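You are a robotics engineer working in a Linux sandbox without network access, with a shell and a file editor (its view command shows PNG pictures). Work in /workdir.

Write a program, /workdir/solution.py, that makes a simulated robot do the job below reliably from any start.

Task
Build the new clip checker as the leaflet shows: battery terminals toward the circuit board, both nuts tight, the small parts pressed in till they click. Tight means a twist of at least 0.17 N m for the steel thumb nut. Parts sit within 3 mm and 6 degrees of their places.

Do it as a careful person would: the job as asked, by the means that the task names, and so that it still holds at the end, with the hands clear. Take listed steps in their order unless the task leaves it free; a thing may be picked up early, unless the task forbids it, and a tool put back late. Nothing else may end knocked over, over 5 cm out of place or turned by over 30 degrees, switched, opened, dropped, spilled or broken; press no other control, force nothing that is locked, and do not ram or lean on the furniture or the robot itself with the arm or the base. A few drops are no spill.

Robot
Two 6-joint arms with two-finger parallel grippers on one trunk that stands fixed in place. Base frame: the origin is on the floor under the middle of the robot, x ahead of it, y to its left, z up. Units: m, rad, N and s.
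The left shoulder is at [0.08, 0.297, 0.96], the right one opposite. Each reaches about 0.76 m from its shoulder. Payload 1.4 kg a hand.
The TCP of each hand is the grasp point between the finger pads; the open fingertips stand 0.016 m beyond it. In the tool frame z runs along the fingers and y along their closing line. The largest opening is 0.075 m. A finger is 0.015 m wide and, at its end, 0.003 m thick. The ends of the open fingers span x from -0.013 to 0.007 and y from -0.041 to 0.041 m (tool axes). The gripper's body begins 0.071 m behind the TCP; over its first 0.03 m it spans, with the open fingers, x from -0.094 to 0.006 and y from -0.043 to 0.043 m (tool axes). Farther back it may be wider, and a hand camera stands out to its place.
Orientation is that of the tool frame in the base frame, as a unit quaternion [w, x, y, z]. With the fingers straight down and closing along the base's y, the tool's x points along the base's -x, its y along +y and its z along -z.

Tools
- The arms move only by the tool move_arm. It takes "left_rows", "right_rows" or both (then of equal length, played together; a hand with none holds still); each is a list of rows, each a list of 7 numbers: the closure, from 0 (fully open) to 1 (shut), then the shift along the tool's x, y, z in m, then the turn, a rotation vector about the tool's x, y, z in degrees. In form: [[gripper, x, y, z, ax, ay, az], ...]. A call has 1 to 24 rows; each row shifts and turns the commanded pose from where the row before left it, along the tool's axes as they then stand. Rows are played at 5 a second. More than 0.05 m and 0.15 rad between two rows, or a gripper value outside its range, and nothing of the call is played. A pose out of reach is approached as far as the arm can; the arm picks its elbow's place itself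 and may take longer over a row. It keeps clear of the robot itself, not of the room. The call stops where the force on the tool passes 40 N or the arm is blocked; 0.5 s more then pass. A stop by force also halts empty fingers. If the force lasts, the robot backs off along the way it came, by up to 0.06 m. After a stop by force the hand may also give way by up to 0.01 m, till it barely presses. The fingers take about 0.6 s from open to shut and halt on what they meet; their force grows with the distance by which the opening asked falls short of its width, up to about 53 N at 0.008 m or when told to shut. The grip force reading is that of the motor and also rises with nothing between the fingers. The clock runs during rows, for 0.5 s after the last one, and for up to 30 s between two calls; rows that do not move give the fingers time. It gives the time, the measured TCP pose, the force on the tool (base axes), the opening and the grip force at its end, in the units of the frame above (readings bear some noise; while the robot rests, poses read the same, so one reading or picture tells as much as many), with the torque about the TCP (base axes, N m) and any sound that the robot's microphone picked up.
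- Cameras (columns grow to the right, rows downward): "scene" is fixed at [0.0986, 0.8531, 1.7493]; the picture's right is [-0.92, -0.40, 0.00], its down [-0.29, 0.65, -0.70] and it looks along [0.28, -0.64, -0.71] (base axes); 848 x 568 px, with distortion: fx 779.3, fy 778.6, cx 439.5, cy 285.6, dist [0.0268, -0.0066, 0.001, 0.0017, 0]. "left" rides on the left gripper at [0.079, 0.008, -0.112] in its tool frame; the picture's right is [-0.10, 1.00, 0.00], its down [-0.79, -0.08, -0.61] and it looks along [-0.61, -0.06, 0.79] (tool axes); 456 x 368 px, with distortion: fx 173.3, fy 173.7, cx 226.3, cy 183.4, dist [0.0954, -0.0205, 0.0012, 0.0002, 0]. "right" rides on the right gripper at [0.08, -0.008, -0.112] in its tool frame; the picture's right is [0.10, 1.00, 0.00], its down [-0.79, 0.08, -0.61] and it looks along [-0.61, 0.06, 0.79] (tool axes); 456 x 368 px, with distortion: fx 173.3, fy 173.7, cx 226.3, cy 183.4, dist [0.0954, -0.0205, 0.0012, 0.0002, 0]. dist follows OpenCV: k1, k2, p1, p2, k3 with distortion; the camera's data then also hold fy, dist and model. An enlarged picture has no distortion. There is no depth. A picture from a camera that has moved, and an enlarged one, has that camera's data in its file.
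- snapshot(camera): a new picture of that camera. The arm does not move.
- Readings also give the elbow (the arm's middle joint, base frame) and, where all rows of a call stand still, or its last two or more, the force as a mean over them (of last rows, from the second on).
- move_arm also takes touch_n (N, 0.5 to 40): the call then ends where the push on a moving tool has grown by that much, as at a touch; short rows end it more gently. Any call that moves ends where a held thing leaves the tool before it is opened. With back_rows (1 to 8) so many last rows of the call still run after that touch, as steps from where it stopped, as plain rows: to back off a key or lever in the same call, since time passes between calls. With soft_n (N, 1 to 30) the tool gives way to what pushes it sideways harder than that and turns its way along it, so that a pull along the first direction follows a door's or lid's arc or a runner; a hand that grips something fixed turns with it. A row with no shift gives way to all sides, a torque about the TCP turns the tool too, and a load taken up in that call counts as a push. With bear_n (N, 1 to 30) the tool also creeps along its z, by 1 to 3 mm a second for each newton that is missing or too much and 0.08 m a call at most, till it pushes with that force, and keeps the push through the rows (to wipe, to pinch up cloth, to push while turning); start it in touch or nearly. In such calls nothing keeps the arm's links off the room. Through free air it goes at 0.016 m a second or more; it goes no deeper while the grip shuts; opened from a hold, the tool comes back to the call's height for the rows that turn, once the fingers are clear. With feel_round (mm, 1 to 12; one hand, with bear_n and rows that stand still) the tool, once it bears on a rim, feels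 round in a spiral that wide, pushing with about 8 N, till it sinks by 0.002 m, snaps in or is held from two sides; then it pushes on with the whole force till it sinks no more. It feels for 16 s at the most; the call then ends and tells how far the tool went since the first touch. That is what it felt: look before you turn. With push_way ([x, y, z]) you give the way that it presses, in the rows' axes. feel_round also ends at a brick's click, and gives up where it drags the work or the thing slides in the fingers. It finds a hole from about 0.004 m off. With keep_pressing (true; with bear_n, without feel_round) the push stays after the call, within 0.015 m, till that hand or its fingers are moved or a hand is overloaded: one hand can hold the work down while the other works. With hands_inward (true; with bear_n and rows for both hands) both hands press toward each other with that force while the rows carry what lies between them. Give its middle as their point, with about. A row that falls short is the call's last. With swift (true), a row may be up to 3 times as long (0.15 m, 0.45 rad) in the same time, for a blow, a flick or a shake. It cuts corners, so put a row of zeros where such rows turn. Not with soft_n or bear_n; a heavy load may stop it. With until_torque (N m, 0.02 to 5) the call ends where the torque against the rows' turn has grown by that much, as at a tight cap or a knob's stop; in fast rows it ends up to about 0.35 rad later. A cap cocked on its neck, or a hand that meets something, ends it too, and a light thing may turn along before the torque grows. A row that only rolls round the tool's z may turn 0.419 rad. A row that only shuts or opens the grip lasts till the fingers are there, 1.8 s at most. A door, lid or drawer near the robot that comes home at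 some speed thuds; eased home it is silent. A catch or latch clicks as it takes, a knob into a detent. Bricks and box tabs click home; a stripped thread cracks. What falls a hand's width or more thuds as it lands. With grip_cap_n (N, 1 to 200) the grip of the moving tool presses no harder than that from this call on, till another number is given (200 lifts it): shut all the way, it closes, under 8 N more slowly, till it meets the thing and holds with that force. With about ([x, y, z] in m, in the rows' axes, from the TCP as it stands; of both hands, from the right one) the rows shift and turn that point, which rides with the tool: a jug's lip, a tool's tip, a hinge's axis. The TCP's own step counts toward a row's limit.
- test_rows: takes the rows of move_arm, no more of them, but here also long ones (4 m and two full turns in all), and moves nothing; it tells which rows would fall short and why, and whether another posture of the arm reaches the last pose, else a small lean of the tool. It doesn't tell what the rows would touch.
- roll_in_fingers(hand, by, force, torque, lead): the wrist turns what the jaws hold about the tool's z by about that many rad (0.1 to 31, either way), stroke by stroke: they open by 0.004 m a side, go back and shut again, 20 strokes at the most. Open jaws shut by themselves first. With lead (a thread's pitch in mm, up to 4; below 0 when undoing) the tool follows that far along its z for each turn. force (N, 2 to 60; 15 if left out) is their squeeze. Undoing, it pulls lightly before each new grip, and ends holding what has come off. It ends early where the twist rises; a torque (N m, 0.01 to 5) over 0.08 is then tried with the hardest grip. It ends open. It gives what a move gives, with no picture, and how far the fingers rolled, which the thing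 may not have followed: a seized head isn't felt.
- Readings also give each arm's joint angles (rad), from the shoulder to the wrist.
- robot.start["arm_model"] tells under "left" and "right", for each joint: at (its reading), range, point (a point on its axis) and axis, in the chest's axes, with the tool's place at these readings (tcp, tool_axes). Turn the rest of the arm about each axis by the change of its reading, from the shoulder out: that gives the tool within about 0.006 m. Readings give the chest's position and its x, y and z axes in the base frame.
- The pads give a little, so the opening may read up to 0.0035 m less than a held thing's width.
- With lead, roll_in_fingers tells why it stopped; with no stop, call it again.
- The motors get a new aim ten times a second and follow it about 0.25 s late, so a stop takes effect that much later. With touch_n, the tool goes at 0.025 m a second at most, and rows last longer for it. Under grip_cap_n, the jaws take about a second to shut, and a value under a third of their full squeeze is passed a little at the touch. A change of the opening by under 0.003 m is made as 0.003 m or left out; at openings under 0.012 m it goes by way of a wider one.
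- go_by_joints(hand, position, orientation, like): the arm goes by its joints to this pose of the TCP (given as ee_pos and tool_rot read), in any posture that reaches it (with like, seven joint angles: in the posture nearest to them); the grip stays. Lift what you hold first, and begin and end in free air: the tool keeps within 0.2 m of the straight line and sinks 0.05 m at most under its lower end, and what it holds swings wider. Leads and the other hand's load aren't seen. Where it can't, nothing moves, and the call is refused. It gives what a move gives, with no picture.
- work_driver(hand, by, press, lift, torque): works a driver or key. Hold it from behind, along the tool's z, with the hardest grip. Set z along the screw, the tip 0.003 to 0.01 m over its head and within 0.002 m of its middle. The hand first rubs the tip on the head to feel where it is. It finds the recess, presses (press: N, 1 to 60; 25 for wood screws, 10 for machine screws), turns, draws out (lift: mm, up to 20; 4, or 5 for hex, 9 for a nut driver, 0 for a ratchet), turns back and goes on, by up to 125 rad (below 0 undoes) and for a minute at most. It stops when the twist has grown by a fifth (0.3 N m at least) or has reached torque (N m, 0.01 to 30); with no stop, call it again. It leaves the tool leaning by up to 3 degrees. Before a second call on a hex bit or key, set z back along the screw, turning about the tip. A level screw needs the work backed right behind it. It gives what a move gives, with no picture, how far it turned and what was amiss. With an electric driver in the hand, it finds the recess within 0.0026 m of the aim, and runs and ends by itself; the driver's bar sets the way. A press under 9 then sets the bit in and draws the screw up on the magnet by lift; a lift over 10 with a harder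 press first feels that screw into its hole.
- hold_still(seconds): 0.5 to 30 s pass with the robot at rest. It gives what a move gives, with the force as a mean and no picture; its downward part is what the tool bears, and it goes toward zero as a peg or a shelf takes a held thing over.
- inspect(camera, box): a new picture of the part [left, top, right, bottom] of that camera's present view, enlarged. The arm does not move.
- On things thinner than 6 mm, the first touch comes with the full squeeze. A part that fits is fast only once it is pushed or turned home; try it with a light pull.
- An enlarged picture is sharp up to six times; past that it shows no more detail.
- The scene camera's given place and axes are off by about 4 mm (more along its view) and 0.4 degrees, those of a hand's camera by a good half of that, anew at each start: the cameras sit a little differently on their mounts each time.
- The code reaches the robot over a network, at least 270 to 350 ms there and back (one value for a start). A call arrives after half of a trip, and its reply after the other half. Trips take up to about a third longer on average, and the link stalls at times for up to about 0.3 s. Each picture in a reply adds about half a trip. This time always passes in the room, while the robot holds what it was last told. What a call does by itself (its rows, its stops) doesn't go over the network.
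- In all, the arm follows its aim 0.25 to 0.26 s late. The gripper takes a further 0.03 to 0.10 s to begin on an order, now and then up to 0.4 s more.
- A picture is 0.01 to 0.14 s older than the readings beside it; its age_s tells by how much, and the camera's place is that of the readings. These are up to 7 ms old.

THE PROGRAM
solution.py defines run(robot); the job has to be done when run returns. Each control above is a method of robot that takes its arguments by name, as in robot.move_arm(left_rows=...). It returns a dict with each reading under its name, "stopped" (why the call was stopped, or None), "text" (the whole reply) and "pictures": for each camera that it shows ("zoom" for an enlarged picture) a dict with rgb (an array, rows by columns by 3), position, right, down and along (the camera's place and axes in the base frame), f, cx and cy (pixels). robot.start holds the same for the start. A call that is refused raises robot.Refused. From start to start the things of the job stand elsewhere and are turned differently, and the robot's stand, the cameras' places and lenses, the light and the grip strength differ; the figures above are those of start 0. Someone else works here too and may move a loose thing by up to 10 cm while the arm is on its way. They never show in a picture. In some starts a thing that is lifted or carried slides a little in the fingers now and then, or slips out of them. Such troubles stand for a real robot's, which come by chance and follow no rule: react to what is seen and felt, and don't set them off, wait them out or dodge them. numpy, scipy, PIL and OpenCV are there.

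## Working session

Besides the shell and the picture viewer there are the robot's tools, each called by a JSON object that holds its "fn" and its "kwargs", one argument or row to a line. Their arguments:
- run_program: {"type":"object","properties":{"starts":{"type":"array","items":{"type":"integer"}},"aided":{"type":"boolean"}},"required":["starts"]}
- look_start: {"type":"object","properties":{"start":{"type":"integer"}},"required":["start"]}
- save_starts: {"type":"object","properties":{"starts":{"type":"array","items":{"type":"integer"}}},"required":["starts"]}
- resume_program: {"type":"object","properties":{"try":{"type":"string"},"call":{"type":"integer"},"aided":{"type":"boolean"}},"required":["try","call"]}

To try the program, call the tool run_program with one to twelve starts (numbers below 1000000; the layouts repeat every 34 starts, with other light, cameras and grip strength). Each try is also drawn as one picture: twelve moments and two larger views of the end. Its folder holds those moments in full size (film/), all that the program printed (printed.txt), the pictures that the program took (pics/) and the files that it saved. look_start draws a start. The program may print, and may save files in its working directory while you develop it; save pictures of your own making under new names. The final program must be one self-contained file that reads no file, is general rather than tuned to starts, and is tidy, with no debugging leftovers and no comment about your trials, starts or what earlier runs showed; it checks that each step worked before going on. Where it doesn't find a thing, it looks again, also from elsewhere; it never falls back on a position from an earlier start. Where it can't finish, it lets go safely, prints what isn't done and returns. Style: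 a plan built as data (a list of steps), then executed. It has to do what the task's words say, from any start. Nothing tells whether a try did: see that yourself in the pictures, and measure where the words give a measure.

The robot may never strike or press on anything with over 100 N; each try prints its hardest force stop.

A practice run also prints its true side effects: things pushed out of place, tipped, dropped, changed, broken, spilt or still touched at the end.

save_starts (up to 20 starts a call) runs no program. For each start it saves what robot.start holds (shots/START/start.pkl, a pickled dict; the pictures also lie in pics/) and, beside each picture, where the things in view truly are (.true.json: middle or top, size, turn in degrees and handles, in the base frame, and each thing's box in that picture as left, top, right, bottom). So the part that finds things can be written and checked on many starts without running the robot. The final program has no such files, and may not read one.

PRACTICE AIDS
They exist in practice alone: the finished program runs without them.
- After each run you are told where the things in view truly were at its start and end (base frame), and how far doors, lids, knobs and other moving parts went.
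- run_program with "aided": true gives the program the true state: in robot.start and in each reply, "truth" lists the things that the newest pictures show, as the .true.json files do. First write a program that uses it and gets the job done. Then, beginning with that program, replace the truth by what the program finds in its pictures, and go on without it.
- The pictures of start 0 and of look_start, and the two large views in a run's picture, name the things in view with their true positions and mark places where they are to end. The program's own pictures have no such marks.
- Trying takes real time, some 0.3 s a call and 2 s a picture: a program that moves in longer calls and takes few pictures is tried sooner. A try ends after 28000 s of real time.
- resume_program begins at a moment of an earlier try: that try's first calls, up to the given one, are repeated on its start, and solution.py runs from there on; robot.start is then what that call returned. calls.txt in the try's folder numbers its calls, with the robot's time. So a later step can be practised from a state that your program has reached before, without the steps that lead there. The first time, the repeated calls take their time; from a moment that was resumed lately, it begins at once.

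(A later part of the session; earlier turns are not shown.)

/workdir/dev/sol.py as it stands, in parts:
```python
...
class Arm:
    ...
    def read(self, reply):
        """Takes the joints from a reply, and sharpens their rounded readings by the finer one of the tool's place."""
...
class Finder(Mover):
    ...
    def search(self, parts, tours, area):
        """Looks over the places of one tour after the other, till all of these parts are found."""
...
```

```bash
cd /workdir/dev; cat src/h_grips.py src/f_moving.py
```

```text
# ---------------------------------------------------------------- Choosing grips

LEANS = np.add.outer([0, 90, 180, 270], [0, 10, 20, 28, 35, 40, 45, 50, 55, 62, 70, 80]).ravel() * DEG
REGRIP, HOVER, STROKE_STEP, NUT_WIDTH = 6.0, 35 * MM, 8, 24.4 * MM

# Ways to shove a part: how deep under its top (mm), how far behind it the fingers start (1 is clear of it), and a fine.
SHOVES = [(9, 1, 0), (6, 1, 3), (3, 0.8, 7), (3, 0.3, 10), (2, 0, 15)]


@lru_cache(None)
def grips(kind):
    """The ways to take a kind of part: the tool's poses in the part's frame, the widths, and how poor each hold is."""
    found = []
    for axis in range(kind.round, 2 if kind.floor else 3):
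        size, middle, e = np.array(kind.grip, float), np.array(kind.grip_at, float), np.roll(np.eye(3), -axis, 0)
        if kind.round and axis == 1:
            size[0] = 4
        elif kind.round:
            size, middle = np.array([4, 4, (kind.shape.high - kind.shape.low)[2] / MM]), np.zeros(3)
        half = e[1:] @ size / 2
        face = middle + (grid(*[np.linspace(-1, 1, 25)[1::2]] * 2) * half) @ e[1:]
        turns = [np.c_[np.cross(y, z), y, z] for y in (e[0], -e[0])
                 for z in np.cos(LEANS)[:, None] * e[1] + np.sin(LEANS)[:, None] * e[2]]
        asides = np.arange(-4, 6, 1.5) if kind.round else [-3, 0, 3, 6] + [-10, 13] * int(half.max() > 13)
        for R in np.swapaxes(kind.distinct(np.swapaxes(turns, 1, 2)), 1, 2):
            for aside, depth in grid(asides, np.arange(-5, 8, 2)):
                tip = middle + R @ (aside, 0, depth)
                x, _, z = ((face - tip) @ R).T
                touch = ((z < -1) & (z > -34) & (x < 5.5) & (x > 0.84 * z - 4.5)).reshape(12, 12)
                touch = (touch & touch.all(1, keepdims=True) if kind.round else touch).ravel()
                area = 4 * half.prod() * touch.mean()
                if area > 10 and (not kind.floor or tip[2] - 6.5 * abs(R[2, 0]) > kind.floor):
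                    lever = norm((face[touch].mean(0) - middle) * (1, 1, 0.3))
                    flaw = 40 / area + (lever / 8) ** 2
                    found.append((pose(R, tip * MM - R[:, 2] * FINGERTIP), size[axis] * MM, flaw))
    return [np.array(column) for column in zip(*found)]


def way_out(tools):
    """The direction in which the open fingers leave a part: as steeply up as their closing line allows."""
    return unit(UP - tools[..., :3, 1] * tools[..., 2:3, 1])


def effort(arm, relief, tools, width, least=1.5 * MM):
    """The cost of gripping or letting go in each of the tool's poses (infinite if it cannot be), and the opening.

    least is the gap to be kept under the fingers; with a small one, the rest of the hand may get nearer to things
    too, and the joints to their limits.
    """
    cost, opening = np.full(len(tools), np.inf), np.full(len(tools), np.nan)
    tips = grid([-5.5 * MM, 6.5 * MM], [-width / 2, width / 2], [FINGERTIP])
    use = np.nonzero(relief.gap(relief.exact, tools, tips) > max(least, 0))[0]
    for z in (0, HOVER):
        use = use[arm.leeway(shift(z=z) @ tools[use]) > np.interp(least, (0.5 * MM, 1.5 * MM), (0.015, 0.05))]
    hovers = shift(z=HOVER) @ tools[use]
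    elbow = np.minimum(inverse(arm.side, hovers), arm.rough_joints(hovers))[:, 2]
    for chunk in np.array_split(np.arange(len(use)), len(use) // 1000 + 1):
        T = tools[use[chunk]]
        ends, rest = relief.room(arm, T, width, relief.exact, tight=least < 1 * MM)
        strain = (np.maximum(1 - elbow[chunk], 0) / 0.3) ** 2 + 5 * (1 + T[:, 2, 2]) + (T[:, 2, 1] / 0.25) ** 2
        strain += np.where(np.minimum(ends, rest - 1.5 * MM) > least, np.maximum(10 * MM - rest, 0) / (5 * MM), np.inf)
        strain += 2.5 * relief.hides((T @ (0, 0, 0.008, 1))[:, :3], (T @ arm.eye)[:, :3, 3] + HOVER * UP)
        body = move(T, grid([-94, -44, 6], [-66, 66], [-62, -80, -98]) * MM)
        shelf = np.maximum(body[..., 0] - SHELF_FRONT, body[..., 2] - SHELF_TOP).min(1)
        strain += np.where(shelf > 0, np.maximum(20 * MM - shelf, 0) / (6 * MM), np.inf)
        left = np.isfinite(strain)
        for spare, layer, fine in ((16, relief.wide, 0), (16, relief.near, 0.7), (8, relief.near, 1.5),
                                   (6, relief.exact, 4)):
            clear = np.nonzero(left)[0]
            clear = clear[relief.gap(layer, T[clear], hand_points(round(width / MM) + spare)[0]) > least]
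            cost[use[chunk][clear]], opening[use[chunk][clear]] = strain[clear] + fine, width + spare * MM
            left[clear] = False
    return cost, opening


def slant_fine(tools):
    """The cost of fitting a part with the fingers aslant, which gives less room and less control."""
    return 2 * (np.arccos(np.clip(-tools[..., 2, 2], -1, 1)) / (30 * DEG)) ** 2


def failure_fine(arm, tools, failed):
    """The cost of poses of the tool that are like those in which this arm has failed."""
    return sum(3 * np.exp(6 * (np.sum(tools[:, :3, :3] * T[:3, :3], (1, 2)) - 3))
               * (norm((tools - T)[:, :2, 3], axis=1) < 0.05) for by, T in failed if by is arm)


def longest_stroke(arms, relief, T):
    """The arm, and its tool's poses in a nut's frame, that turn the nut at T furthest clockwise in one grip."""
    turns, options = pose(rot(2, -np.arange(0, 360, STROKE_STEP) * DEG)), []
    for arm, lean in itertools.product(arms, range(-10, 56, 5)):
        R = leaning(0, lean)
        tip = np.array([0.145 * lean - 2.3, 0, 6 * abs(R[2, 0]) - 3]) * MM
        seats = turns @ pose(R, tip - R @ (0.5 * MM, 0, FINGERTIP))
        costs = effort(arm, relief, T @ seats, NUT_WIDTH + 4 * MM)[0]
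        for first, count in itertools.product(range(len(turns)), range(4, 21)):
            stroke = np.arange(first, first + count) % len(turns)
            options.append(((count - 1) / (1 + 0.06 * costs[stroke].max()), arm, seats[stroke]))
    worth, arm, seats = max(options, key=lambda option: option[0])
    if worth == 0:
        raise Hopeless('no arm can turn the nut')
    return arm, seats


def wrist_lever(arm, tools, point):
    """The lever by which a push straight down at a point of the tool bends the wrist."""
    return norm(point_rates(arm.side, arm.rough_joints(tools), point)[..., 3:, 2], axis=-1)


def pushing_pose(arms, relief, part):
    """The arm, its tool's pose and the point of it that push best on the top of an upright part."""
    axes = leaning(*grid(np.arange(0, 360, 10), np.arange(-10, 51, 5)).T)
    points = np.c_[np.interp(axes[:, 2, 0], (-0.1, 0.1), (6.5, -5.5)), [(0, 16)] * len(axes)] * MM
    top = part.pose[:3, 3] + (part.kind.shape.high[2] - 0.5 * MM) * UP
    tools = pose(axes, top - (axes @ points[..., None])[..., 0])
    costs = [effort(arm, relief, tools, part.kind.fingertip_gap)[0] + failure_fine(arm, tools, part.failed)
             + (wrist_lever(arm, tools, FINGERTIP * UP) / 0.03) ** 2 for arm in arms]
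    a, k = np.unravel_index(np.argmin(costs), np.shape(costs))
    if np.isinf(costs[a][k]):
        raise Hopeless('no arm can press there')
    return arms[a], tools[k], points[k]


def shoving_poses(point, gap):
    """Poses of the tool in which the lowest bit of the fingers, so far apart, stands on a point."""
    axes = leaning(*grid(np.arange(0, 360, 10), np.arange(-10, 51, 3), np.arange(-30, 31, 10)).T)
    ends = move(pose(axes), hand_points(round(gap / MM))[0])
    lowest = ends[..., 2:].min(1)
    low = ends[..., 2:] < lowest[:, None] + 6 * MM
    return pose(axes, point - np.c_[(ends[..., :2] * low).sum(1) / low.sum(1), lowest])


@dataclass
class Grip:
    """An arm, its tool's pose in the held part's frame, and the gap of the fingers before and after they shut.

    origin is the tool's pose where it takes the part.
    """
    arm: Arm
    seat: np.ndarray
    opening: float
    width: float
    origin: np.ndarray


class Route:
    """How a part gets to its goal, where it may be tilted by one of the tilts: directly, or by way of the mat.

    toll is what going there directly costs on top. If the part is to go directly, aim is the tool's pose at its goal.
    """

    def __init__(self, arms, bench, part, goal, tilts, toll):
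        self.toll, self.aim = toll, None
        self.arms, self.part, self.kind, self.relief = arms, part, part.kind, bench.relief(part)
        self.seats, self.widths, self.flaws = grips(self.kind)
        self.alike = pose(self.kind.symmetry)
        self.goals, self.fines = self.tilted(goal @ self.alike, tilts)
        fines = self.fines[:, None] + slant_fine(self.goals[:, None, :3, :3] @ self.seats[:, :3, :3])
        endings = self.efforts(self.goals, 0.25)[0] + fines[:, None]
        self.finish, self.best_goals = endings.min(0) + self.flaws, endings.argmin(0)

    def tilted(self, poses, tilts):
        """The poses, also tilted a little about their lowest points, and a fine for each."""
        turns = [(np.eye(3), 0)] + [(rot(axis, sign * tilt * DEG), tilt / 3) for tilt in tilts
                                    for axis, sign in grid([0, 1], [1, -1])]
        turns, fines = (np.array(column) for column in zip(*turns))
        R = poses[:, None, :3, :3] @ turns
        before, after = (-(M[..., 2, :] @ self.kind.shape.points.T).min(-1, keepdims=True) for M in (R[:, :1], R))
        lever = (R @ poses[:, None, 2, :3, None])[..., 0] * before
        places = poses[:, None, :3, 3] + lever * (1, 1, 0) + (after - before) * UP
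        return pose(R, places).reshape(-1, 4, 4), np.tile(fines, len(poses))

    def efforts(self, poses, skew, least=1.5 * MM):
        """Costs and openings by pose, arm and grip; the closing line may slope by the sine skew."""
        costs, openings = np.full((2, len(poses), len(self.arms), len(self.seats)), np.inf, np.float32)
        slope, fall = (poses[:, 2, :3] @ self.seats[:, :3, axis].T for axis in (1, 2))
        for width in np.unique(self.widths):
            p, g = np.nonzero((fall < -0.55) & (abs(slope) < skew) & (self.widths == width))
            for a, arm in enumerate(self.arms):
                tools = poses[p] @ self.seats[g]
                costs[p, a, g], openings[p, a, g] = effort(arm, self.relief, tools, width, least)
                costs[p, a, g] += failure_fine(arm, tools, self.part.failed)
        return costs, openings

    @cached_property
    def stages(self):
        """Poses on the mat to put the part down in, the cost of going on from each, and of going there by each grip."""
        kind, relief, poses = self.kind, self.relief, []
        turns = kind.orientations(20)
        upright = [(R @ self.alike[:, :3, :3])[..., 2, 2].max(-1) for R in (turns[:, None], self.part.pose[:3, :3])]
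        turns = turns[upright[0] > min(upright[1], 0.9) - 0.8]
        room = cv2.distanceTransform((abs(relief.exact - MAT) < 0.1 * MM).astype(np.uint8), cv2.DIST_L2, 3)
        cells = grid(*[np.arange(0, count, 8) for count in relief.CELLS])
        cells = cells[np.argsort(-room[tuple(cells.T)])[:np.sum(room[tuple(cells.T)] > 22)]]
        for R in turns:
            free = shift(*(relief.CORNER + cells * MM).T) @ kind.resting(R, (0, 0), MAT)
            free = free[relief.gap(relief.wide, free, kind.shape.bulk) > -1 * MM]
            for _ in range(7):
                poses += list(free[:1])
                free = free[norm((free - free[:1])[:, :2, 3], axis=1) > 0.07]
        poses = np.array(poses).reshape(-1, 4, 4)
        takes, gives = np.zeros((2, len(poses), *self.finish.shape), np.float32)
        for k, T in enumerate(poses):
            alike, fines = self.tilted(T @ self.alike, (10,) * int(T[2, 2] > 0.9))
            costs = self.efforts(alike, 0.1)[0]
            takes[k], gives[k] = costs[fines == 0].min(0), (costs + fines[:, None, None]).min(0)
        onward = self.finish
        for _ in range(4):
            values = (takes + onward).min((1, 2)) + REGRIP
            staged = (gives + values[:, None, None]).min(0, initial=np.inf) + self.flaws
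            onward = np.minimum(self.finish, staged)
        return poses, values, staged

    def take(self, least):
        """The best grip for the part as it lies, or None. It may have to swivel into the fingers.

        least is the gap to be kept under the fingers; below zero, they may brush past things.
        """
        T = self.part.pose
        if self.kind.round:
            T = T @ pose(rot(2, np.arctan2(T[2, 1], T[2, 0])))
        swivels = np.repeat([0, -15, 15], len(self.alike))
        poses = nudge(T, np.outer(swivels * DEG, np.r_[0, 0, 0, UP])) @ np.resize(self.alike, (len(swivels), 4, 4))
        costs, openings = self.efforts(poses, 0.55, least)
        costs += abs(swivels)[:, None, None] / 4
        direct = self.finish + self.toll
        onward = direct if (costs + direct).min() < 2 * REGRIP else np.minimum(direct, self.stages[2])
        p, a, g = np.unravel_index(np.argmin(costs + onward), costs.shape)
        self.cost = (costs + onward)[p, a, g]  # dev
        self.parts = np.array([costs[p, a, g], self.flaws[g], self.finish[a, g] - self.flaws[g], swivels[p]])  # dev
        if np.isinf((costs + onward)[p, a, g]):
            return None
        self.aim = self.goals[self.best_goals[a, g]] @ self.seats[g] if direct[a, g] <= onward[a, g] else None
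        self.part.pose = T @ self.alike[p % len(self.alike)]
        return Grip(self.arms[a], self.seats[g], float(openings[p, a, g]), self.widths[g], poses[p] @ self.seats[g])

    def free_run(self, direction):
        """How far the part has to slide in a direction till it can be gripped; zero if it cannot get so far."""
        for length in np.array([12, 22, 32, 50, 80, 115, 150]) * MM:
            path = shift(*np.outer(direction, np.linspace(0, length, 24))) @ self.part.pose
            if abs(self.relief.gap(self.relief.near, path, self.kind.shape.points)).max() > 2 * MM:
                break
            if np.isfinite(self.efforts(path[-1] @ self.alike, 0.55)[0]).any():
                return length
        return 0

    def shove(self):
        """How to push the part to where it can be gripped: the arm and its tool's poses on the way. Or None.

        The fingers come down as far behind the part, and push as deep under its top, as there is room for.
        """
        T, shape, gap, options = self.part.pose, self.kind.shape, self.kind.fingertip_gap, []
        tools = shoving_poses(np.r_[T[:2, 3], move(T, shape.points)[:, 2].max()], gap)
        rolls = self.kind.round and abs(T[2, 2]) < 0.5
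        for R in rot(2, np.arctan2(T[1, 2], T[0, 2]) + np.arange(0, 360, 90 if rolls else 15) * DEG):
            length = self.free_run(R[:, 0])
            for arm, aside, (depth, behind, fine) in itertools.product(self.arms, (0, -4, 4), SHOVES) if length else ():
                start = -behind * (shape.radius + 10 * MM)
                stops = np.linspace(start, length, int((length - start) / (12 * MM)) + 2)
                way, costs = shift(*R @ grid(stops, [aside * MM], [-depth * MM]).T), np.zeros(len(tools))
                for step in way:
                    use = np.isfinite(costs)
                    costs[use] = np.maximum(costs[use], effort(arm, self.relief, step @ tools[use], gap, -2 * MM)[0])
                cornerwise = np.sin(2 * np.arccos(tools[:, :3, 1] @ R[:, 0])) ** 2
                costs += failure_fine(arm, way[0] @ tools, self.part.failed) + 3 * cornerwise
                costs += fine + abs(aside) + length / (15 * MM)
                options.append((costs.min(), arm, way @ tools[np.argmin(costs)]))
        cost, *shove = min(options, key=lambda option: option[0], default=[np.inf])
        self.cost = cost  # dev
        return shove if np.isfinite(cost) else None

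    def best_put(self, grip, poses, fines):
        """Of some poses for the held part, the best one's cost, that pose, and the opening for letting go there."""
        tools = poses @ grip.seat
        use = np.nonzero((tools[:, 2, 2] < -0.5) & (abs(tools[:, 2, 1]) < 0.3))[0]
        fines = fines[use] + failure_fine(grip.arm, tools[use], self.part.failed)
        for least in (1.5 * MM, 0.5 * MM):
            costs, openings = effort(grip.arm, self.relief, tools[use], grip.width, least)
            if np.isfinite(costs).any():
                k = np.argmin(costs + fines)
                return (costs + fines)[k], poses[use[k]], openings[k]
        return np.inf, None, None

    def give(self, grip):
        """Where to put the part that is truly held so: its pose, whether that is the goal, and the opening."""
        cost, T, opening = self.best_put(grip, self.goals, self.fines + slant_fine(self.goals @ grip.seat))
        if cost + self.toll < (REGRIP if self.aim is None else np.inf):
            return T, True, opening
        if self.aim is not None:
            self.part.failed.append((grip.arm, self.aim))
        stages, values, _ = self.stages
        poses, fines = self.tilted((stages[:, None] @ self.alike).reshape(-1, 4, 4), (6, 12))
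        fines = fines + np.repeat(np.minimum(values, 100), len(poses) // max(len(stages), 1))
        for drop in (0, 3 * MM):
            cost, T, opening = self.best_put(grip, shift(z=drop) @ poses, fines)
            if np.isfinite(cost):
                return T, False, opening
        raise Trouble(f'there is no room to put the {self.part.name} down')
# ---------------------------------------------------------------- Moving about and taking pictures

def leaning(heading, pitch, sideways=0.0):
    """The tool's axes with its back toward heading and its fingers leaning that way by pitch (degrees)."""
    return rot(2, heading * DEG) @ rot(1, -pitch * DEG) @ rot(0, sideways * DEG) @ DOWN


VIEW_GRID = grid(np.arange(0, 360, 15), np.arange(-40, 46, 12), [-24, -12, 0, 12, 24])
VIEW_AXES = leaning(*VIEW_GRID.T)


class Mover:
    """Moves one arm at a time over the bench, while the other one waits at the side."""

    def __init__(self, robot, bench):
        self.robot, self.bench = robot, bench
        self.arms = [Arm(robot, name) for name in ('left', 'right')]
        self.active = None

    @staticmethod
    def waiting_joints(arm):
        return inverse(arm.side, pose(leaning(50 * arm.side, 0), (0.22, 0.55 * arm.side, 1.0)))

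    def activate(self, arm):
        """Makes this arm, or none, the only one over the bench."""
        if self.active not in (None, arm):
            self.travel(self.active, self.waiting_joints(self.active))
        self.active = arm

    def travel(self, arm, goal, load=None, margin=12 * MM):
        """Goes to the joint angles goal, over whatever is in the way. load is a part and its pose in the tool."""
        self.activate(arm)
        relief = self.bench.relief(load and load[0])
        if not arm.in_step:
            arm.sweep(np.r_[[arm.joints], arm.lifted(arm.pose[None], 0.03)])
            arm.jump(arm.joints)

        def room(tools):
            gaps = [*relief.room(arm, tools, max(arm.opening, 0), relief.safe)]
            if load:
                gaps.append(relief.gap(relief.safe, tools @ load[1], load[0].kind.shape.bulk))
            return np.min(gaps, 0)

        along = np.linspace(0, 1, int(abs(goal - arm.joints) @ (0.5, 0.4, 0.4, 0.25, 0.2, 0.12) / (7 * MM)) + 3)
        line = arm.joints + along[:, None] * (goal - arm.joints)
        tools = arm.true_pose(line)
        lack, way = margin - room(tools), line
        for extra in np.arange(0, 0.1, 0.015) if lack.max() > 0 else ():
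            first = max(lack[0], 0) + np.arange(0, 0.25, 0.005)
            last = np.maximum(((lack[1:] - first[:, None] * (1 - along[1:])) / along[1:]).max(1), 0)
            k = np.argmin(first + last)
            way = arm.lifted(tools, first[k] + (last[k] - first[k]) * along + extra)
            if room(arm.true_pose(way)).min() > 0.6 * margin:
                break
        else:
            if lack.max() > 0:
                raise Trouble(f'no free way for the {arm.name} arm')
        for stretch in (np.array([line[0], way[0]]), way, np.array([way[-1], goal])):
            if np.ptp(stretch, axis=0).max() > 0.003:
                arm.sweep(stretch)
        if arm.astray:
            arm.in_step = False
            arm.jump(goal)

    def viewpoints(self, arm, relief, point, distance, toward, aims):
        """Joint angles that show a point from a direction near toward, and their costs; the best come first."""
        rays = np.c_[-np.sin(np.array(aims) * DEG), np.zeros(len(aims)), np.cos(np.array(aims) * DEG)]
        axes = np.repeat(VIEW_AXES, len(aims), 0)
        back = -np.einsum('nij,nj->ni', axes, np.tile(rays, (len(VIEW_AXES), 1)))
        tools = pose(axes, point + distance * back - axes @ arm.eye[:3, 3])
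        q = arm.rough_joints(tools)
        cost = (np.arccos(np.clip(back @ toward, -1, 1)) / (12 * DEG)) ** 2 + 0.5 * abs(q - arm.joints).sum(1)
        cost += 2 * (1 + axes[:, 2, 2]) + 4 * np.maximum(0.8 - q[:, 2], 0)
        order = np.nonzero(arm.leeway(tools) > 0.06)[0]
        order = order[np.argsort(cost[order])][:400]
        order = order[np.min(relief.room(arm, tools[order], WIDEST, relief.safe), 0) > 13 * MM]
        sight = point + np.arange(0.015, distance, 0.004)[:, None] * back[order, None]
        for layer, fine in ((relief.wide, 10), (relief.exact, 30)):
            cost[order] += fine * (sight[..., 2] < relief.height(layer, sight)).any(1)
        order = order[np.argsort(cost[order])]
        return arm.joints_for(tools[order]), cost[order]

    def view(self, point, radius, distance, toward=UP, part=None):
        """Takes a picture of a point, or of the part there, from the best place that an arm can reach."""
        relief, options = self.bench.relief(part, point), []
        for arm, farther in itertools.product(self.arms, (0, 0.04, 0.1)):
            q, cost = self.viewpoints(arm, relief, point, distance + farther, toward, (6, 13, 20))
            if len(q):
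                options.append((cost[0] + 50 * farther + (arm is not self.active) - 8 * point[1] * arm.side, arm, q[0]))
        if not options:
            raise Trouble('no arm can look there')
        _, arm, q = min(options, key=lambda option: option[0])
        self.travel(arm, q)
        arm.open_to(WIDEST)
        return self.picture(arm, point, radius, self.bench.things(part))

    @staticmethod
    def picture(arm, point, radius, screens):
        """A picture that knows what the fingers and the screens, each a shape and its pose, hide in it."""
        picture = arm.picture(point, radius)
        near = [(shape, T) for shape, T in screens if norm(T[:3, 3] - point) < 0.06 + shape.radius + radius]
        picture.hide_behind(near + [(fingers(arm.opening), arm.pose)])
        return picture
```

```bash
cd /workdir; cat dev/lg.sh; grep -n -i "ballast\|TROUBLE" runs/035_start7/log.txt | cut -c1-200 | head -50
```

```text
#!/bin/bash
# lg.sh RUN t0 t1 : compact log between two sim times
awk -v a=$2 -v b=$3 '{t=substr($1,2)+0} t>=a && t<=b' /workdir/runs/$1/log.txt | grep -v "TEXT \['stops so far: [0-9]*\(, the hardest at [0-9]* N\)\?'\] None" | { if [ -z "$4" ]; then grep -v '    lower '; else cat; fi; } | sed -e 's/ c[0-9]*\]/]/' -e 's/ pics//' -e 's/ opening 0\.0/ o/' -e "s/'\] stopped.*//" | tr -s ' ' | cut -c1-${W:-175}
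9:[244s c99] lead ballast 0.66 [526.55  62.88 753.92]
27:[390s c139] fit10 ballast pics [61, 62] share 0.63 len 390 at [527.9  64.4 751.5] tilt 19.6 lead ballast ways [168.26] rivals {'battery': 0.46}
96:[629s c272] STEP 1 ballast cpu 122.8792 real 1016.7287
97:[629s c272] ROUTE ballast left cost 10.3554 [0.91 0.4   inf 0.  ] direct False lean 21.761 opening 0.066 tip [0.   1.93 2.3 ]
98:[656s c276] fit31 sight ballast pics [89] share 0.58 len 350 at [527.3  64.  752.2] tilt 160.4 moved [-0.57 -0.43 -2.17  0.41 -0.03 -0.09]
101:[668s c282] fit32 held ballast pics [90] share 0.67 len 336 at [523.4  64.9 777.5] tilt 158.0 moved [-0.94 -0.15 -0.77  1.09  1.06 -0.14] opening 0.0499
103:[683s c287] fit33 held ballast pics [91] share 0.62 len 340 at [278.2  68.4 788.8] tilt 172.9 moved [ 0.05 -0.    0.01  0.32 -0.3   0.2 ] opening 0.0499
105:[694s c293] fit34 sight ballast pics [92] share 0.19 len 365 at [284.9  43.2 751. ] tilt 178.7 moved [  3.46 -13.01  -6.66   0.1    1.26   3.5 ]
106:[699s c295] TROUBLE the ballast is not where it was
107:[705s c298] lead ballast 0.66 [285.13  53.6  771.35]
108:[720s c303] fit35 ballast pics [94, 95] share 0.26 len 397 at [283.4  55.8 761.5] tilt 12.6 lead ballast ways [20.91] rivals {}
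109:[835s c354] lead ballast 0.44 [ 635.07 -112.09  749.05]
110:[864s c364] fit36 ballast pics [120, 121, 122, 123] share 0.38 len 353 at [ 627.3 -119.2  750.2] tilt 92.8 lead ballast ways [63.58] rivals {}
111:[864s c364] lead ballast 0.44 [632.73  30.87 747.97]
112:[904s c377] fit37 ballast pics [124, 125, 126, 127] share 0.37 len 332 at [624.1  30.4 754.6] tilt 88.0 lead ballast ways [56.18] rivals {}
113:[1042s c443] lead ballast 0.39 [398.39 276.71 749.29]
114:[1059s c447] fit38 ballast pics [158, 159] share 0.28 len 327 at [398.6 275.9 747.2] tilt 2.9 lead ballast ways [27.19] rivals {}
115:[1059s c447] lead ballast 0.36 [634.18 259.27 747.19]
116:[1075s c452] fit39 ballast pics [160, 161] share 0.21 len 322 at [634.8 268.3 750. ] tilt 87.9 lead ballast ways [2.46] rivals {}
117:[1075s c452] missing ['ballast']
124:[1119s c465] fit46 stray ballast pics [166, 167] share 0.28 len 315 at [395.  119.8 756.3] tilt 25.4 colour False
127:[1148s c473] fit49 stray ballast pics [168, 169] share 0.29 len 204 at [358.9  69.7 757.6] tilt 25.9 colour True
130:[1168s c479] fit52 stray ballast pics [170, 171] share 0.30 len 389 at [437.6  65.6 759.7] tilt 24.5 colour True
134:[1256s c521] lead ballast 0.45 [282.91  58.68 771.81]
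150:[1411s c562] fit59 ballast pics [208, 209] share 0.30 len 395 at [284.2  52.9 764.3] tilt 12.6 lead ballast ways [35.35] rivals {}
157:[1515s c595] lead ballast 0.36 [397.57 274.8  749.91]
158:[1536s c601] fit66 ballast pics [224, 225] share 0.28 len 308 at [404.7 267.3 763.4] tilt 89.3 lead ballast ways [22.36] rivals {}
159:[1536s c601] missing ['ballast']
160:[1541s c603] lead ballast 0.45 [279.37  53.8  771.5 ]
161:[1562s c611] fit67 ballast pics [227, 228, 229, 230] share 0.27 len 350 at [280.5  52.2 769.6] tilt 16.9 lead ballast ways [24.68] rivals {}
162:[1671s c661] lead ballast 0.64 [635.31 -18.6  750.6 ]
163:[1694s c670] fit68 ballast pics [255, 256, 257, 258] share 0.50 len 412 at [639.9 -16.2 746.5] tilt 20.0 lead ballast ways [121.64] rivals {}
165:[1694s c670] TROUBLE there is no way to bring the ballast to its place
166:[1717s c673] lead ballast 0.36 [639.93  83.76 748.13]
167:[1728s c679] fit69 ballast pics [260, 261, 262] share 0.33 len 437 at [631.8  86.2 753.6] tilt 2.0 lead ballast ways [53.73] rivals {}
168:[1850s c734] lead ballast 0.48 [282.88  57.72 772.57]
169:[1874s c741] fit70 ballast pics [287, 288, 289] share 0.30 len 401 at [281.2  55.4 765.7] tilt 13.5 lead ballast ways [41.84] rivals {}
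170:[1874s c741] lead ballast 0.42 [397.77 275.03 749.66]
171:[1893s c747] fit71 ballast pics [290, 291] share 0.31 len 344 at [399.1 275.6 752.8] tilt 17.1 lead ballast ways [37.13] rivals {}
172:[2028s c811] lead ballast 0.41 [ 627.58 -119.88  757.54]
173:[2066s c824] fit72 ballast pics [322, 323, 324, 325] share 0.41 len 353 at [ 627.2 -119.1  747.3] tilt 92.6 lead ballast ways [72.91] rivals {}
174:[2066s c824] lead ballast 0.35 [654.97 143.17 745.61]
175:[2101s c835] fit73 ballast pics [326, 327, 328, 329] share 0.41 len 324 at [654.3 143.  770. ] tilt 78.8 lead ballast ways [63.05] rivals {}
176:[2101s c835] missing ['ballast']
183:[2149s c849] fit80 stray ballast pics [334, 335] share 0.24 len 235 at [365.2 123.2 753.9] tilt 80.7 colour True
186:[2164s c854] fit83 stray ballast pics [336, 337] share 0.20 len 378 at [434.7  67.8 761.4] tilt 21.7 colour True
190:[2258s c896] lead ballast 0.56 [281.29  56.11 765.27]
206:[2414s c937] fit90 ballast pics [374, 375] share 0.30 len 396 at [283.2  54.9 763.6] tilt 11.5 lead ballast ways [38.94] rivals {}
213:[2521s c971] lead ballast 0.36 [397.15 274.14 750.2 ]
214:[2541s c977] fit97 ballast pics [390, 391] share 0.29 len 313 at [404.5 268.2 764.3] tilt 89.1 lead ballast ways [22.6] rivals {}
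```

```bash
cd /workdir; for r in 035_start5 035_start12 035_start2 035_start3 035_start9; do echo == $r; grep -n "TROUBLE" runs/$r/log.txt | cut -c1-140; done
```

```text
== 035_start5
187:[1002s c451] TROUBLE the left arm was stopped: stopped in row 9 (left hand): the held thing left the tool; the commanded pose is now the
230:[1178s c530] TROUBLE the right arm was stopped: stopped in row 7 (right hand): the held thing left the tool; the commanded pose is now t
1608:[3507s c1658] TROUBLE the green lens has moved
== 035_start12
930:[2110s c1003] TROUBLE the fingers do not get round the nut
2439:[4411s c2135] TROUBLE the orange lens has moved
== 035_start2
825:[3103s c1500] TROUBLE the green lens has moved
== 035_start3
105:[712s c308] TROUBLE the battery does not go into its place
571:[2663s c1312] TROUBLE the red lens has moved
696:[3154s c1570] TROUBLE the orange lens has moved
== 035_start9
```

```bash
cd /workdir; W=190 dev/lg.sh 035_start2 3040 3130 | head -30; echo; grep -n "red lens" runs/035_start2/log.txt | cut -c1-170 | head -60
```

```text
[3040s] fit197 sight green lens [247] share 0.66 len 98 at [231.3 182.2 746.9] tilt 89.6 moved [-1.6 1.07 -0.05 -0.37 -0.35 -0.28]
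[3052s] at grip: miss [-0.48 0.33 0.82 0.3 0.1 0.06] F [-1.1 0.7 0.6]
[3054s] shut: opening 12.9 of 14.0 moved [ 0.38 -0.32 -0.56 -0.1 -0.04 0.14] grip force 38.6
[3057s] fit198 held green lens [248] share 0.56 len 76 at [231.8 179.9 781.6] tilt 88.3 moved [ 0.3 0.06 0.16 0.05 -1.2 -0.07] o129
[3057s] give False [344.81 -88.47 759.29] tilt 6.0 lean 54.8002 o3 q [ 1.08 0.69 2.17 -0.61 2.02 0.33]
[3068s] fit199 held green lens [249] share 0.59 len 75 at [342.8 -90.2 797.5] tilt 6.4 moved [ 0.06 -0.04 0.09 0.04 0.7 -0.07] o129
[3085s] fit200 sight green lens [250] share 0.53 len 93 at [347. -89.7 761.4] tilt 0.9 moved [ 1.75 1.76 2.71 -0.49 0.8 5.86]
[3085s] ROUTE green lens left cost 1.9275 [0.08 1.55 0.3 0. ] direct True lean 10.0 o3 tip [ 2.64 0. -2.15]
[3098s] fit201 sight green lens [251] share 0.50 len 79 at [345.3 -90.4 761.5] tilt 1.5 moved [-7.59 3.06 2.77 -0.82 1.27 2.36]
[3103s] TROUBLE the green lens has moved
[3111s] lead green lens 0.57 [346.19 -89.49 761.29]

20:[252s c97] lead red lens 0.56 [ 275.53 -124.96  757.95]
33:[501s c170] fit16 red lens pics [72, 73, 74, 75] share 0.54 len 96 at [ 275.7 -124.9  759.8] tilt 90.6 lead red lens ways [32.16 19.72] rivals {}
561:[2577s c1240] STEP 11 red lens cpu 229.9105 real 4043.3751
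562:[2577s c1240] ROUTE red lens right cost 13.8617 [2.19 2.33  inf 0.  ] direct False lean 40.001 opening 0.03 tip [ 1.41  0.   -1.48]
563:[2596s c1244] fit164 sight red lens pics [214] share 0.52 len 85 at [ 274.6 -124.   751.8] tilt 88.2 moved [-1.94  0.77 -4.87 -1.08 -1.75  0.19]
566:[2616s c1256] fit165 held red lens pics [215] share 0.50 len 56 at [ 275.2 -121.8  790.2] tilt 88.4 moved [-1.49  0.14 -1.07 -0.01 -0.4   0.02] opening 0.0129
568:[2628s c1260] fit166 held red lens pics [216] share 0.43 len 56 at [343.  -82.6 796.9] tilt 5.7 moved [ 0.04 -0.04 -0.08 -0.02 -0.19  0.03] opening 0.0129
578:[2647s c1274] fit167 sight red lens pics [217] share 0.53 len 87 at [346.  -86.9 756.3] tilt 3.2 moved [ 1.34 -1.25 -2.41  0.21  3.23 -1.31]
579:[2647s c1274] ROUTE red lens left cost 1.5533 [0.   1.55 0.   0.  ] direct True lean 0.0 opening 0.03 tip [ 2.5  0.  -2.6]
580:[2663s c1278] fit168 sight red lens pics [218] share 0.62 len 82 at [345.9 -92.1 761.5] tilt 2.3 moved [ 3.24 -5.13  2.77 -1.43  1.83  0.32]
583:[2678s c1286] fit169 held red lens pics [219] share 0.39 len 69 at [347.1 -89.  790.8] tilt 1.9 moved [-0.6  -0.55 -0.53 -0.12 -0.41 -0.  ] opening 0.0132
585:[2684s c1289] fit170 held red lens pics [220] share 0.35 len 68 at [441.1  53.1 835. ] tilt 0.1 moved [ 0.03 -0.05  0.04 -0.09 -0.01 -0.  ] opening 0.0129
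587:[2690s c1292] fit172 held red lens pics [222] share 0.39 len 67 at [443.1  52.7 810.7] tilt 0.8 moved [ 0.06 -0.45  0.16  0.05  0.4  -0.  ] opening 0.0129
609:[2745s c1329] fit176 measure red lens pics [224, 225] share 0.50 len 69 at [442.8  53.4 801.6] tilt 0.9 off [-0.06  0.22 -0.13  0.17 -0.93 -0.  ]
636:[2802s c1360] fit180 measure red lens pics [227, 228] share 0.31 len 56 at [441.5  53.5 797.4] tilt 2.0 off [-0.17 -1.33 -4.15  0.31 -0.99  0.  ]
637:[2802s c1360] fit181 stray red lens pics [227, 228] share 0.45 len 82 at [447.5  51.8 800.2] tilt 48.8 colour True
638:[2802s c1360] ROUTE red lens left cost 14.668 [2.99 2.33  inf 0.  ] direct False lean 1.1957 opening 0.03 tip [ 1.41  0.   -1.48]
655:[2842s c1375] fit183 held red lens pics [230] share 0.46 len 63 at [448.3  50.2 834.1] tilt 49.3 moved [ 0.83 -0.37  0.55 -0.    0.47  0.  ] opening 0.0126
660:[2852s c1379] fit184 held red lens pics [231] share 0.44 len 72 at [343.3 -87.9 795.7] tilt 0.5 moved [ 0.01 -0.32  0.08 -0.02  0.27  0.01] opening 0.0126
675:[2867s c1389] fit185 sight red lens pics [232] share 0.55 len 87 at [343.3 -86.4 761.2] tilt 0.3 moved [-0.52  1.26  2.46  0.1  -0.32 -0.21]
678:[2874s c1392] lead red lens 0.60 [341.42 -87.66 756.81]
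684:[2899s c1401] fit186 red lens pics [234, 235, 236, 237] share 0.56 len 85 at [341.1 -88.  762.2] tilt 1.4 lead red lens ways [30.05 25.71] rivals {}
686:[2899s c1401] ROUTE red lens left cost 1.5606 [0.   1.55 0.01 0.  ] direct True lean 0.0017 opening 0.03 tip [ 2.5  0.  -2.6]
690:[2914s c1405] fit187 sight red lens pics [238] share 0.59 len 81 at [340.7 -89.  760.8] tilt 2.2 moved [ 0.02 -0.29  2.11  0.57 -2.13 -0.18]
702:[2932s c1415] fit188 held red lens pics [239] share 0.54 len 63 at [340.5 -87.3 794.4] tilt 3.6 moved [-0.91 -0.08 -0.63 -0.04  1.29  0.  ] opening 0.0129
707:[2944s c1419] fit189 held red lens pics [240] share 0.50 len 62 at [441.5  52.6 837.7] tilt 0.3 moved [ 0.03 -0.07  0.05 -0.03  0.06 -0.  ] opening 0.0129
710:[2950s c1422] fit191 held red lens pics [242] share 0.53 len 61 at [442.8  52.5 814.3] tilt 1.0 moved [ 0.03  0.03 -0.08 -0.    0.26 -0.  ] opening 0.0129
750:[2992s c1447] fit195 measure red lens pics [244, 245] share 0.53 len 68 at [442.5  53.6 801.5] tilt 0.6 off [-0.26 -0.08 -0.17 -0.24 -0.54 -0.  ]
```

```bash
cd /workdir; cat dev/src/c_pictures.py | sed -n 100,245p
```

```text
        px = self.pixels(local)
        keep = np.nonzero(((px > 3) & (px < self.size - 4)).all(1))[0]
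        keep = keep[~covered(local[keep], [shape.front_faces(M)] + self.screens)]
        return own[keep], px[keep], unit(along[k[keep]])[:, ::-1] * (1, -1)

    def strength(self, across, lengthwise):
        g = np.maximum(across - 0.7 * lengthwise, 0) ** 2
        return g / (g + (2.5 * self.noise) ** 2)

    def edges_near(self, px, normal, reach):
        """Offsets and strengths of the picture's edges along each normal."""
        steps = np.arange(-reach - 1, reach + 2)
        tangent = normal[:, ::-1] * (1, -1)
        gx = gy = 0
        for aside in (-1.5, 0, 1.5):
            at = (px[:, None] + steps[:, None] * normal[:, None] + aside * tangent[:, None]).astype(np.float32)
            gx, gy = (g + cv2.remap(src, at, None, cv2.INTER_LINEAR) / 3 for g, src in ((gx, self.gx), (gy, self.gy)))
        nx, ny = normal.T[:, :, None, None].astype(np.float32)
        across, lengthwise = norm(gx * nx + gy * ny, axis=2), norm(gx * ny - gy * nx, axis=2)
        a, b, c = across[:, :-2], across[:, 1:-1], across[:, 2:]
        value = self.strength(b, lengthwise[:, 1:-1]) * ((b >= a) & (b > c)) * (0.6 + 0.4 * b / (b + 15 * self.noise))
        place = steps[1:-1] + np.clip((c - a) / np.maximum(4 * b - 2 * a - 2 * c, 1e-9), -0.5, 0.5)
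        best = np.argsort(-value, 1)[:, :min(5, reach + 1)]
        return np.take_along_axis(place, best, 1), np.take_along_axis(value, best, 1)

    @cached_property
    def directed_edges(self):
        """Edge strength in each of eight directions, from 0 to 255."""
        xx, yy, xy = self.products()
        angle = np.arange(8, dtype=np.float32)[:, None, None] * np.pi / 8
        c, s = np.cos(angle), np.sin(angle)
        across = np.maximum(xx * c * c + 2 * xy * c * s + yy * s * s, 0)
        value = self.strength(np.sqrt(across), 2.2 * np.sqrt(np.maximum(xx + yy - across, 0)))
        return [(255 * cv2.blur(layer, (3, 3))).astype(np.uint8) for layer in value]

    def slide(self, shape, T, reach, cell):
        """Slides a shape's outline by up to reach (m), in cells of so many pixels: the best worth and pose."""
        scale = self.scale(T[:3, 3])
        n = int(reach * scale / cell / 2) * 2 + 2
        if (cell, n) not in self.maps:
            maps = [cv2.blur(cv2.dilate(layer, np.ones((cell + 1 | 1,) * 2)), (cell | 1,) * 2)[::cell, ::cell]
                    for layer in self.directed_edges]
            maps = [m - 0.5 * cv2.blur(m, (15, 15)) - 0.15 for m in np.float32(maps) / 255]
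            maps = np.pad(maps, ((0, 0), (n, n + 1), (n, n + 1)))
            self.maps = {(cell, n): np.lib.stride_tricks.sliding_window_view(maps, (2 * n + 1,) * 2, (1, 2))}
        spacing = max(cell * 1.5, shape.radius * scale / 16)
        _, px, normal = self.outline(shape, T, spacing)
        way = np.round(np.arctan2(normal[:, 1], normal[:, 0]) / np.pi * 8).astype(int) % 8
        col, row = np.round(px / cell).astype(int).T
        total = self.maps[cell, n][way, row, col].sum(0) * spacing / scale / MM
        row, col = np.unravel_index(np.argmax(total), total.shape)
        return total[row, col], pose(T[:3, :3], self.on_level(
            self.project(T[:3, 3]) + (np.array([col, row]) - n) * cell, T[2, 3]))


@dataclass
class Fit:
    """A pose, the share of its visible edges that the pictures show, and the length of those edges in mm.

    slips tells by how many pixels each picture lies off, and strain how far the pose is from the expected one.
    """
    pose: np.ndarray
    share: float
    length: float
    slips: np.ndarray
    strain: float

    @property
    def worth(self):
        return (self.share - 0.2 - 0.006 * min(self.strain, 10)) * self.length


def refine(shape, T, pictures, spread, prior=None, reaches=(8, 4, 3), slack=0.01 * MM, axes=np.eye(3), slips=0.0):
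    """Fits a shape's pose to the edges in pictures.

    spread is the prior's deviation along the given axes; slack is how far each camera's aim may be off.
    """
    prior = T if prior is None else prior
    scales = np.array([picture.scale(T[:3, 3]) for picture in pictures])
    both = np.kron(np.eye(2), axes)
    stiff = np.diag(np.r_[np.zeros(6), np.repeat((slack * scales) ** -2.0, 2)])
    stiff[:6, :6] = both @ np.diag(spread ** -2.0) @ both.T
    slips = slips + np.zeros((len(pictures), 2))

    def matches(reach):
        for k, picture in enumerate(pictures):
            spacing = max(2.5, min(shape.radius * scales[k], 300) / 36)
            own, px, normal = picture.outline(shape, T, spacing)
            if len(own) > 5:
                yield k, spacing, own, px + slips[k], normal, *picture.edges_near(px + slips[k], normal, reach)

    for reach in reaches:
        found = list(matches(reach))
        for sigma, haste in zip(reach * np.array([0.5, 0.38, 0.29, 0.22]), (1.3, 1.3, 1.3, 1)):
            H, b = stiff.copy(), stiff @ np.r_[offset(T, prior), -slips.ravel()]
            for k, _, own, px, normal, places, values in found:
                lever = own @ T[:3, :3].T
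                local = move(pictures[k].view, lever + T[:3, 3])
                g = np.c_[normal, -np.sum(normal * local[:, :2] / local[:, 2:], 1)] * pictures[k].f / local[:, 2:]
                g = g @ pictures[k].view[:3, :3]
                J = np.c_[g, np.cross(lever, g), np.zeros((len(g), slips.size))]
                J[:, 6 + 2 * k:8 + 2 * k] = normal
                miss = places - np.sum((pictures[k].pixels(local) + slips[k] - px) * normal, 1)[:, None]
                like = values * np.exp(-0.5 * (miss / sigma) ** 2)
                weight = like / (like.sum(1, keepdims=True) + 0.12) / (4 * sigma ** 2)
                H += J.T @ (J * weight.sum(1)[:, None])
                b += J.T @ np.sum(weight * miss, 1)
            step = haste * np.linalg.solve(H, b)
            T, slips = nudge(T, step[:6]), slips + step[6:].reshape(-1, 2)
    seen = length = 0.0
    for k, spacing, own, _, _, places, values in matches(3):
        piece = spacing / scales[k] / MM / len(pictures)
        seen += (values * np.exp(-0.5 * (places / 1.1) ** 2)).max(1).sum() * piece
        length += len(own) * piece
    return Fit(T, seen / max(length, 1e-9), length, slips, offset(T, prior) @ stiff[:6, :6] @ offset(T, prior))


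def best_of(fits):
    return max(fits, key=lambda fit: fit.worth)


def polish(shape, fit, pictures, spread, jolt, tries, prior=None, **options):
    """Fits again from jolted poses, to get out of a match with the wrong one of two near edges."""
    prior = fit.pose if prior is None else prior
    axes = np.kron(np.eye(2), options.get('axes', np.eye(3)))
    for x in np.random.default_rng(0).normal(size=(tries, 6)) * jolt:
        start = nudge(fit.pose, axes @ x)
        fit = best_of([fit, refine(shape, start, pictures, spread, prior, slips=fit.slips, **options)])
    return fit


def locate(shape, guesses, pictures, reach, spread, keep, **options):
    """Slides each guessed pose over the pictures and refines the most promising ones. Gives the best fit."""
    first = pictures[0]
    cell = int(np.clip(round(first.scale(guesses[0][:3, 3]) * (0.7 * MM + shape.radius * 0.025)), 2, 5))
    leaders = sorted((first.slide(shape, T, reach, cell) for T in guesses), key=lambda slid: -slid[0])
    starts = []
    for worth, T in leaders[:keep * len(pictures)]:
        slips = [(0, 0)]
        for picture in pictures[1:]:
            more, there = picture.slide(shape, T, 6 * MM, cell)
            worth += more
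            slips.append(picture.project(there[:3, 3]) - picture.project(T[:3, 3]))
        starts.append((worth, T, np.array(slips)))
    return best_of(refine(shape, T, pictures, spread, reaches=(2 * cell + 3, cell + 2, 3), slips=slips, **options)
                   for _, T, slips in sorted(starts, key=lambda start: -start[0])[:keep])
```

```bash
cd /workdir; W=190 dev/lg.sh 035_start2 2690 2802 all | cut -c1-150
```

```text
[2690s] fit172 held red lens [222] share 0.39 len 67 at [443.1 52.7 810.7] tilt 0.8 moved [ 0.06 -0.45 0.16 0.05 0.4 -0. ] o129
[2690s] fit173 case [223] share 0.51 len 1849 at [460.1 73.1 749.9] tilt 0.8 moved [-0.84 -1.22 -0.04 -0.16 0.45 0.05]
[2705s] lower [-1.25 0.94 6.16] lag -1.895 F [-0.8 1.1 1.8]
[2706s] lower [0.32 0.05 5.97] lag -0.7655 F [ 8. -3.4 -0.2]
[2707s] lower [-0.51 -0.56 4.28] lag -0.9532 F [ 4.9 -2.6 -0.8]
[2709s] lower [-0.26 -0.31 3.67] lag -0.1036 F [0.7 0.6 0.5]
[2710s] lower [ 0.37 -0.38 4.36] lag 2.0661 F [-3.5 2.1 0.1]
[2711s] lower [-0.18 -0.8 4.3 ] lag 3.4753 F [-3.1 1.8 -0.3]
[2712s] lower [ 0.44 -1.46 4.36] lag 5.0467 F [-0.5 -0.1 0.3]
[2713s] lower [ 0.51 -2.43 2.4 ] lag 4.6177 F [ 4.2 -0.9 0.6]
[2714s] lower [-0.01 -0.96 -0.2 ] lag 3.5105 F [-0.1 -0.6 0.7]
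[2715s] lower [ 0.06 -1.42 -0.86] lag 4.3557 F [0.7 0.5 0.3]
[2716s] lower [ 0.76 -1.09 -1.35] lag 5.3712 F [ 0. -1.1 1. ]
[2717s] lower [ 1.52 -0.27 -2.05] lag 6.1657 F [ 3.8 -1.7 2.7]
[2718s] lower [ 0.17 0.65 -2.5 ] lag 7.5978 F [-3.2 2.4 1.9]
[2718s] lowered -2.5037 miss [ 0.17 0.65 -2.5 ]
[2722s] press 8 [ 0.59 0.98 -4.01] [ 0.24 -0.47 -0.05] F [ 3. -1.7 7.7] lag [-0. 0.05 0.01 -0.01 0.03 0. ]
[2723s] press 12 [ 1.03 2.74 -5.14] [ 0.41 -0.16 0.07] F [-4.5 1.9 10.4] lag [ 0. 0.06 0.03 -0.02 0.04 0. ]
[2725s] press 16 [ 1.47 2.56 -5.63] [ 0.32 -0.33 0.17] F [ 1.3 -0.7 15.9] lag [ 0. 0.09 0.04 -0.03 0.06 -0. ]
[2726s] press 20 [-0.83 0.24 -6.26] [ 0.48 -0.28 -0.27] F [-3.9 2.5 19.4] lag [-0. 0.11 0.05 -0.04 0.07 -0. ]
[2733s] fit174 case [224] share 0.55 len 1806 at [459.2 73.1 749.4] tilt 0.4 moved [ 0.35 -2.05 -0.31 -0.22 0.39 -0.27]
[2745s] fit175 case [225] share 0.63 len 1268 at [460.2 72.3 750.4] tilt 0.7 moved [ 1.38 -2.86 0.73 -0.64 -0.18 -0.01]
[2745s] fit176 measure red lens [224, 225] share 0.50 len 69 at [442.8 53.4 801.6] tilt 0.9 off [-0.06 0.22 -0.13 0.17 -0.93 -0. ]
[2753s] fit177 case [226] share 0.59 len 2160 at [460.8 73.8 749.9] tilt 0.3 moved [ 1.95 -1.3 0.19 -0.2 0.2 -0.01]
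[2762s] lower [ 0.34 -0.23 4.51] lag 1.8425 F [0.7 0. 1.4]
[2763s] lower [-1.74 0.68 2.81] lag 1.6359 F [-8.7 7.7 -0.2]
[2764s] lower [-0.39 0.47 1.92] lag 2.6841 F [ 0.5 -1.1 -0.3]
[2765s] lower [-0.58 1.05 0.63] lag 2.9672 F [-7.7 4. -0.5]
[2766s] lower [1.61 0.56 0.41] lag 4.274 F [ 6.2 -4.2 0.8]
[2767s] lower [ 0.31 -1.19 -0.21] lag 5.1596 F [ 1.4 -0.4 1.7]
[2768s] lower [-0.1 -1.02 -0.47] lag 6.392 F [-1.3 2.8 3. ]
[2770s] lower [ 0.42 -1.05 -0.81] lag 7.5659 F [-5.5 3. 2.2]
[2771s] press 8 [-0.01 -1.26 -2.05] [-0.06 -0.29 -0.18] F [-6.5 3.8 7.1] lag [-0. 0.04 0.02 0.01 -0. -0. ]
[2773s] press 12 [ 1.56 -0.7 -3.5 ] [-0.17 -0.33 0.02] F [-1.3 0.1 11.4] lag [-0. 0.06 0.03 0.01 0. -0. ]
[2774s] press 16 [-0.25 -2.35 -4.14] [-0.41 -0.21 -0.22] F [ 1.3 -0.2 15. ] lag [-0. 0.09 0.04 0.01 0.01 -0. ]
[2776s] press 20 [-1.09 -2.87 -5.2 ] [-0.29 -0.03 -0.35] F [ 0. 0.7 20.4] lag [-0. 0.11 0.06 0.01 0.01 -0. ]
[2777s] press 24 [-0.22 -0.28 -5.88] [-0.41 0.37 0.06] F [-1. -0.2 22.4] lag [ 0. 0.13 0.07 -0. 0.02 -0. ]
[2779s] press 28 [-2.14 -0.02 -7.94] [-0.43 0.48 -0.03] F [ 1. -1.2 28.2] lag [ 0. 0.15 0.07 -0. 0.02 -0. ]
[2781s] press 32 [-2.4 0.47 -9.49] [-0.22 0.8 0.01] F [-2.2 0.9 26.8] lag [ 0. 0.15 0.08 -0.01 0.02 -0. ]
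[2784s] TEXT ['heard: snap', 'stops so far: 1, the hardest at 66 N', 'stopped in row 7 (left hand): the force on the tool passed its limit at 66 N (th
[2784s] press 36 [ 0.66 -1.84 -13.89] [-0.63 0.08 -0.27] F [-1.3 0.9 3.3] lag [0. 0. 0. 0. 0. 0.]
[2788s] TEXT ['heard: pop', 'stops so far: 1, the hardest at 66 N'] None
[2790s] fit178 case [227] share 0.60 len 1467 at [459.3 71.7 750.2] tilt 0.4 moved [ 0.46 -3.48 0.52 -0.33 0.27 -0.24]
[2802s] fit179 case [228] share 0.56 len 2094 at [460.7 75.5 750.2] tilt 0.6 moved [ 1.85 0.36 0.49 -0.34 0.47 0.21]
[2802s] fit180 measure red lens [227, 228] share 0.31 len 56 at [441.5 53.5 797.4] tilt 2.0 off [-0.17 -1.33 -4.15 0.31 -0.99 0. ]
[2802s] fit181 stray red lens [227, 228] share 0.45 len 82 at [447.5 51.8 800.2] tilt 48.8 colour True
[2802s] ROUTE red lens left cost 14.668 [2.99 2.33 inf 0. ] direct False lean 1.1957 o3 tip [ 1.41 0. -1.48]
```

```bash
cd /workdir; python3 - <<'E'
import re,glob
# fingertip presses: the force at which snap happened, per part
for f in sorted(glob.glob('runs/03[3-5]_start*/log.txt')):
    step=None; out=[]
    L=open(f).read().split('\n')
    seq=[]
    for l in L:
        m=re.search(r'STEP \d+ ([a-z ]+?) cpu',l)
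        if m: step=m.group(1)
        m=re.search(r'\]\s+press (\d+)',l)
        if m:
            n=int(m.group(1))
            if n==8: seq.append([step,n,False])
            elif seq: seq[-1][1]=n
        if 'heard' in l and seq:
            if 'snap' in l: seq[-1][2]='S'
            if 'pop' in l: seq[-1][2]=str(seq[-1][2])+'P'
    print(f.split('/')[1], ' '.join(f"{s[0][:5]}{s[1]}{s[2] or ''}" for s in seq))
E
```

```text
033_start10 buzze20S relay20S key t8 rocke20S nest20 nest24S red l20S green16S orang16S
033_start12 buzze20 buzze24S relay20S key t8 rocke20S nest20 nest20S
033_start13 buzze16S relay20 relay24S key t20 key t36S key t8 rocke20S nest20S red l16S green20S orang12S
033_start16 buzze20S relay20 relay24S key t8S rocke8 nest20 nest20S red l20 red l16S green16S orang20 orang32S
033_start17 buzze16S relay20 relay20S key t12S rocke20S nest16S red l36S green36 green36 green36S orang36 orang24S
033_start4 buzze16S relay20S key t8 rocke20S nest20S red l36S green20S orang20S
034_start3 
034_start5 
034_start9 
035_start12 buzze20 buzze36 buzze24S relay20S key t8S rocke8 nest20 nest24S red l16S green20 green32S orang36 orang12S
035_start2 buzze20 buzze32S relay20S key t20S rocke20S nest24S red l20 red l36SP red l20 red l12S green20 green16S orang20S
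035_start3 buzze20S relay20S key t20S rocke16S nest20S red l20S green20S orang16S
035_start5 buzze36S relay24S key t12S rocke20S nest20S red l12S green36 green16S orang12 orang20S
035_start7 
035_start9 buzze20S relay20S key t8 rocke20S nest20S red l20 red l20S green20 green16S orang20 orang36 orang16S
```

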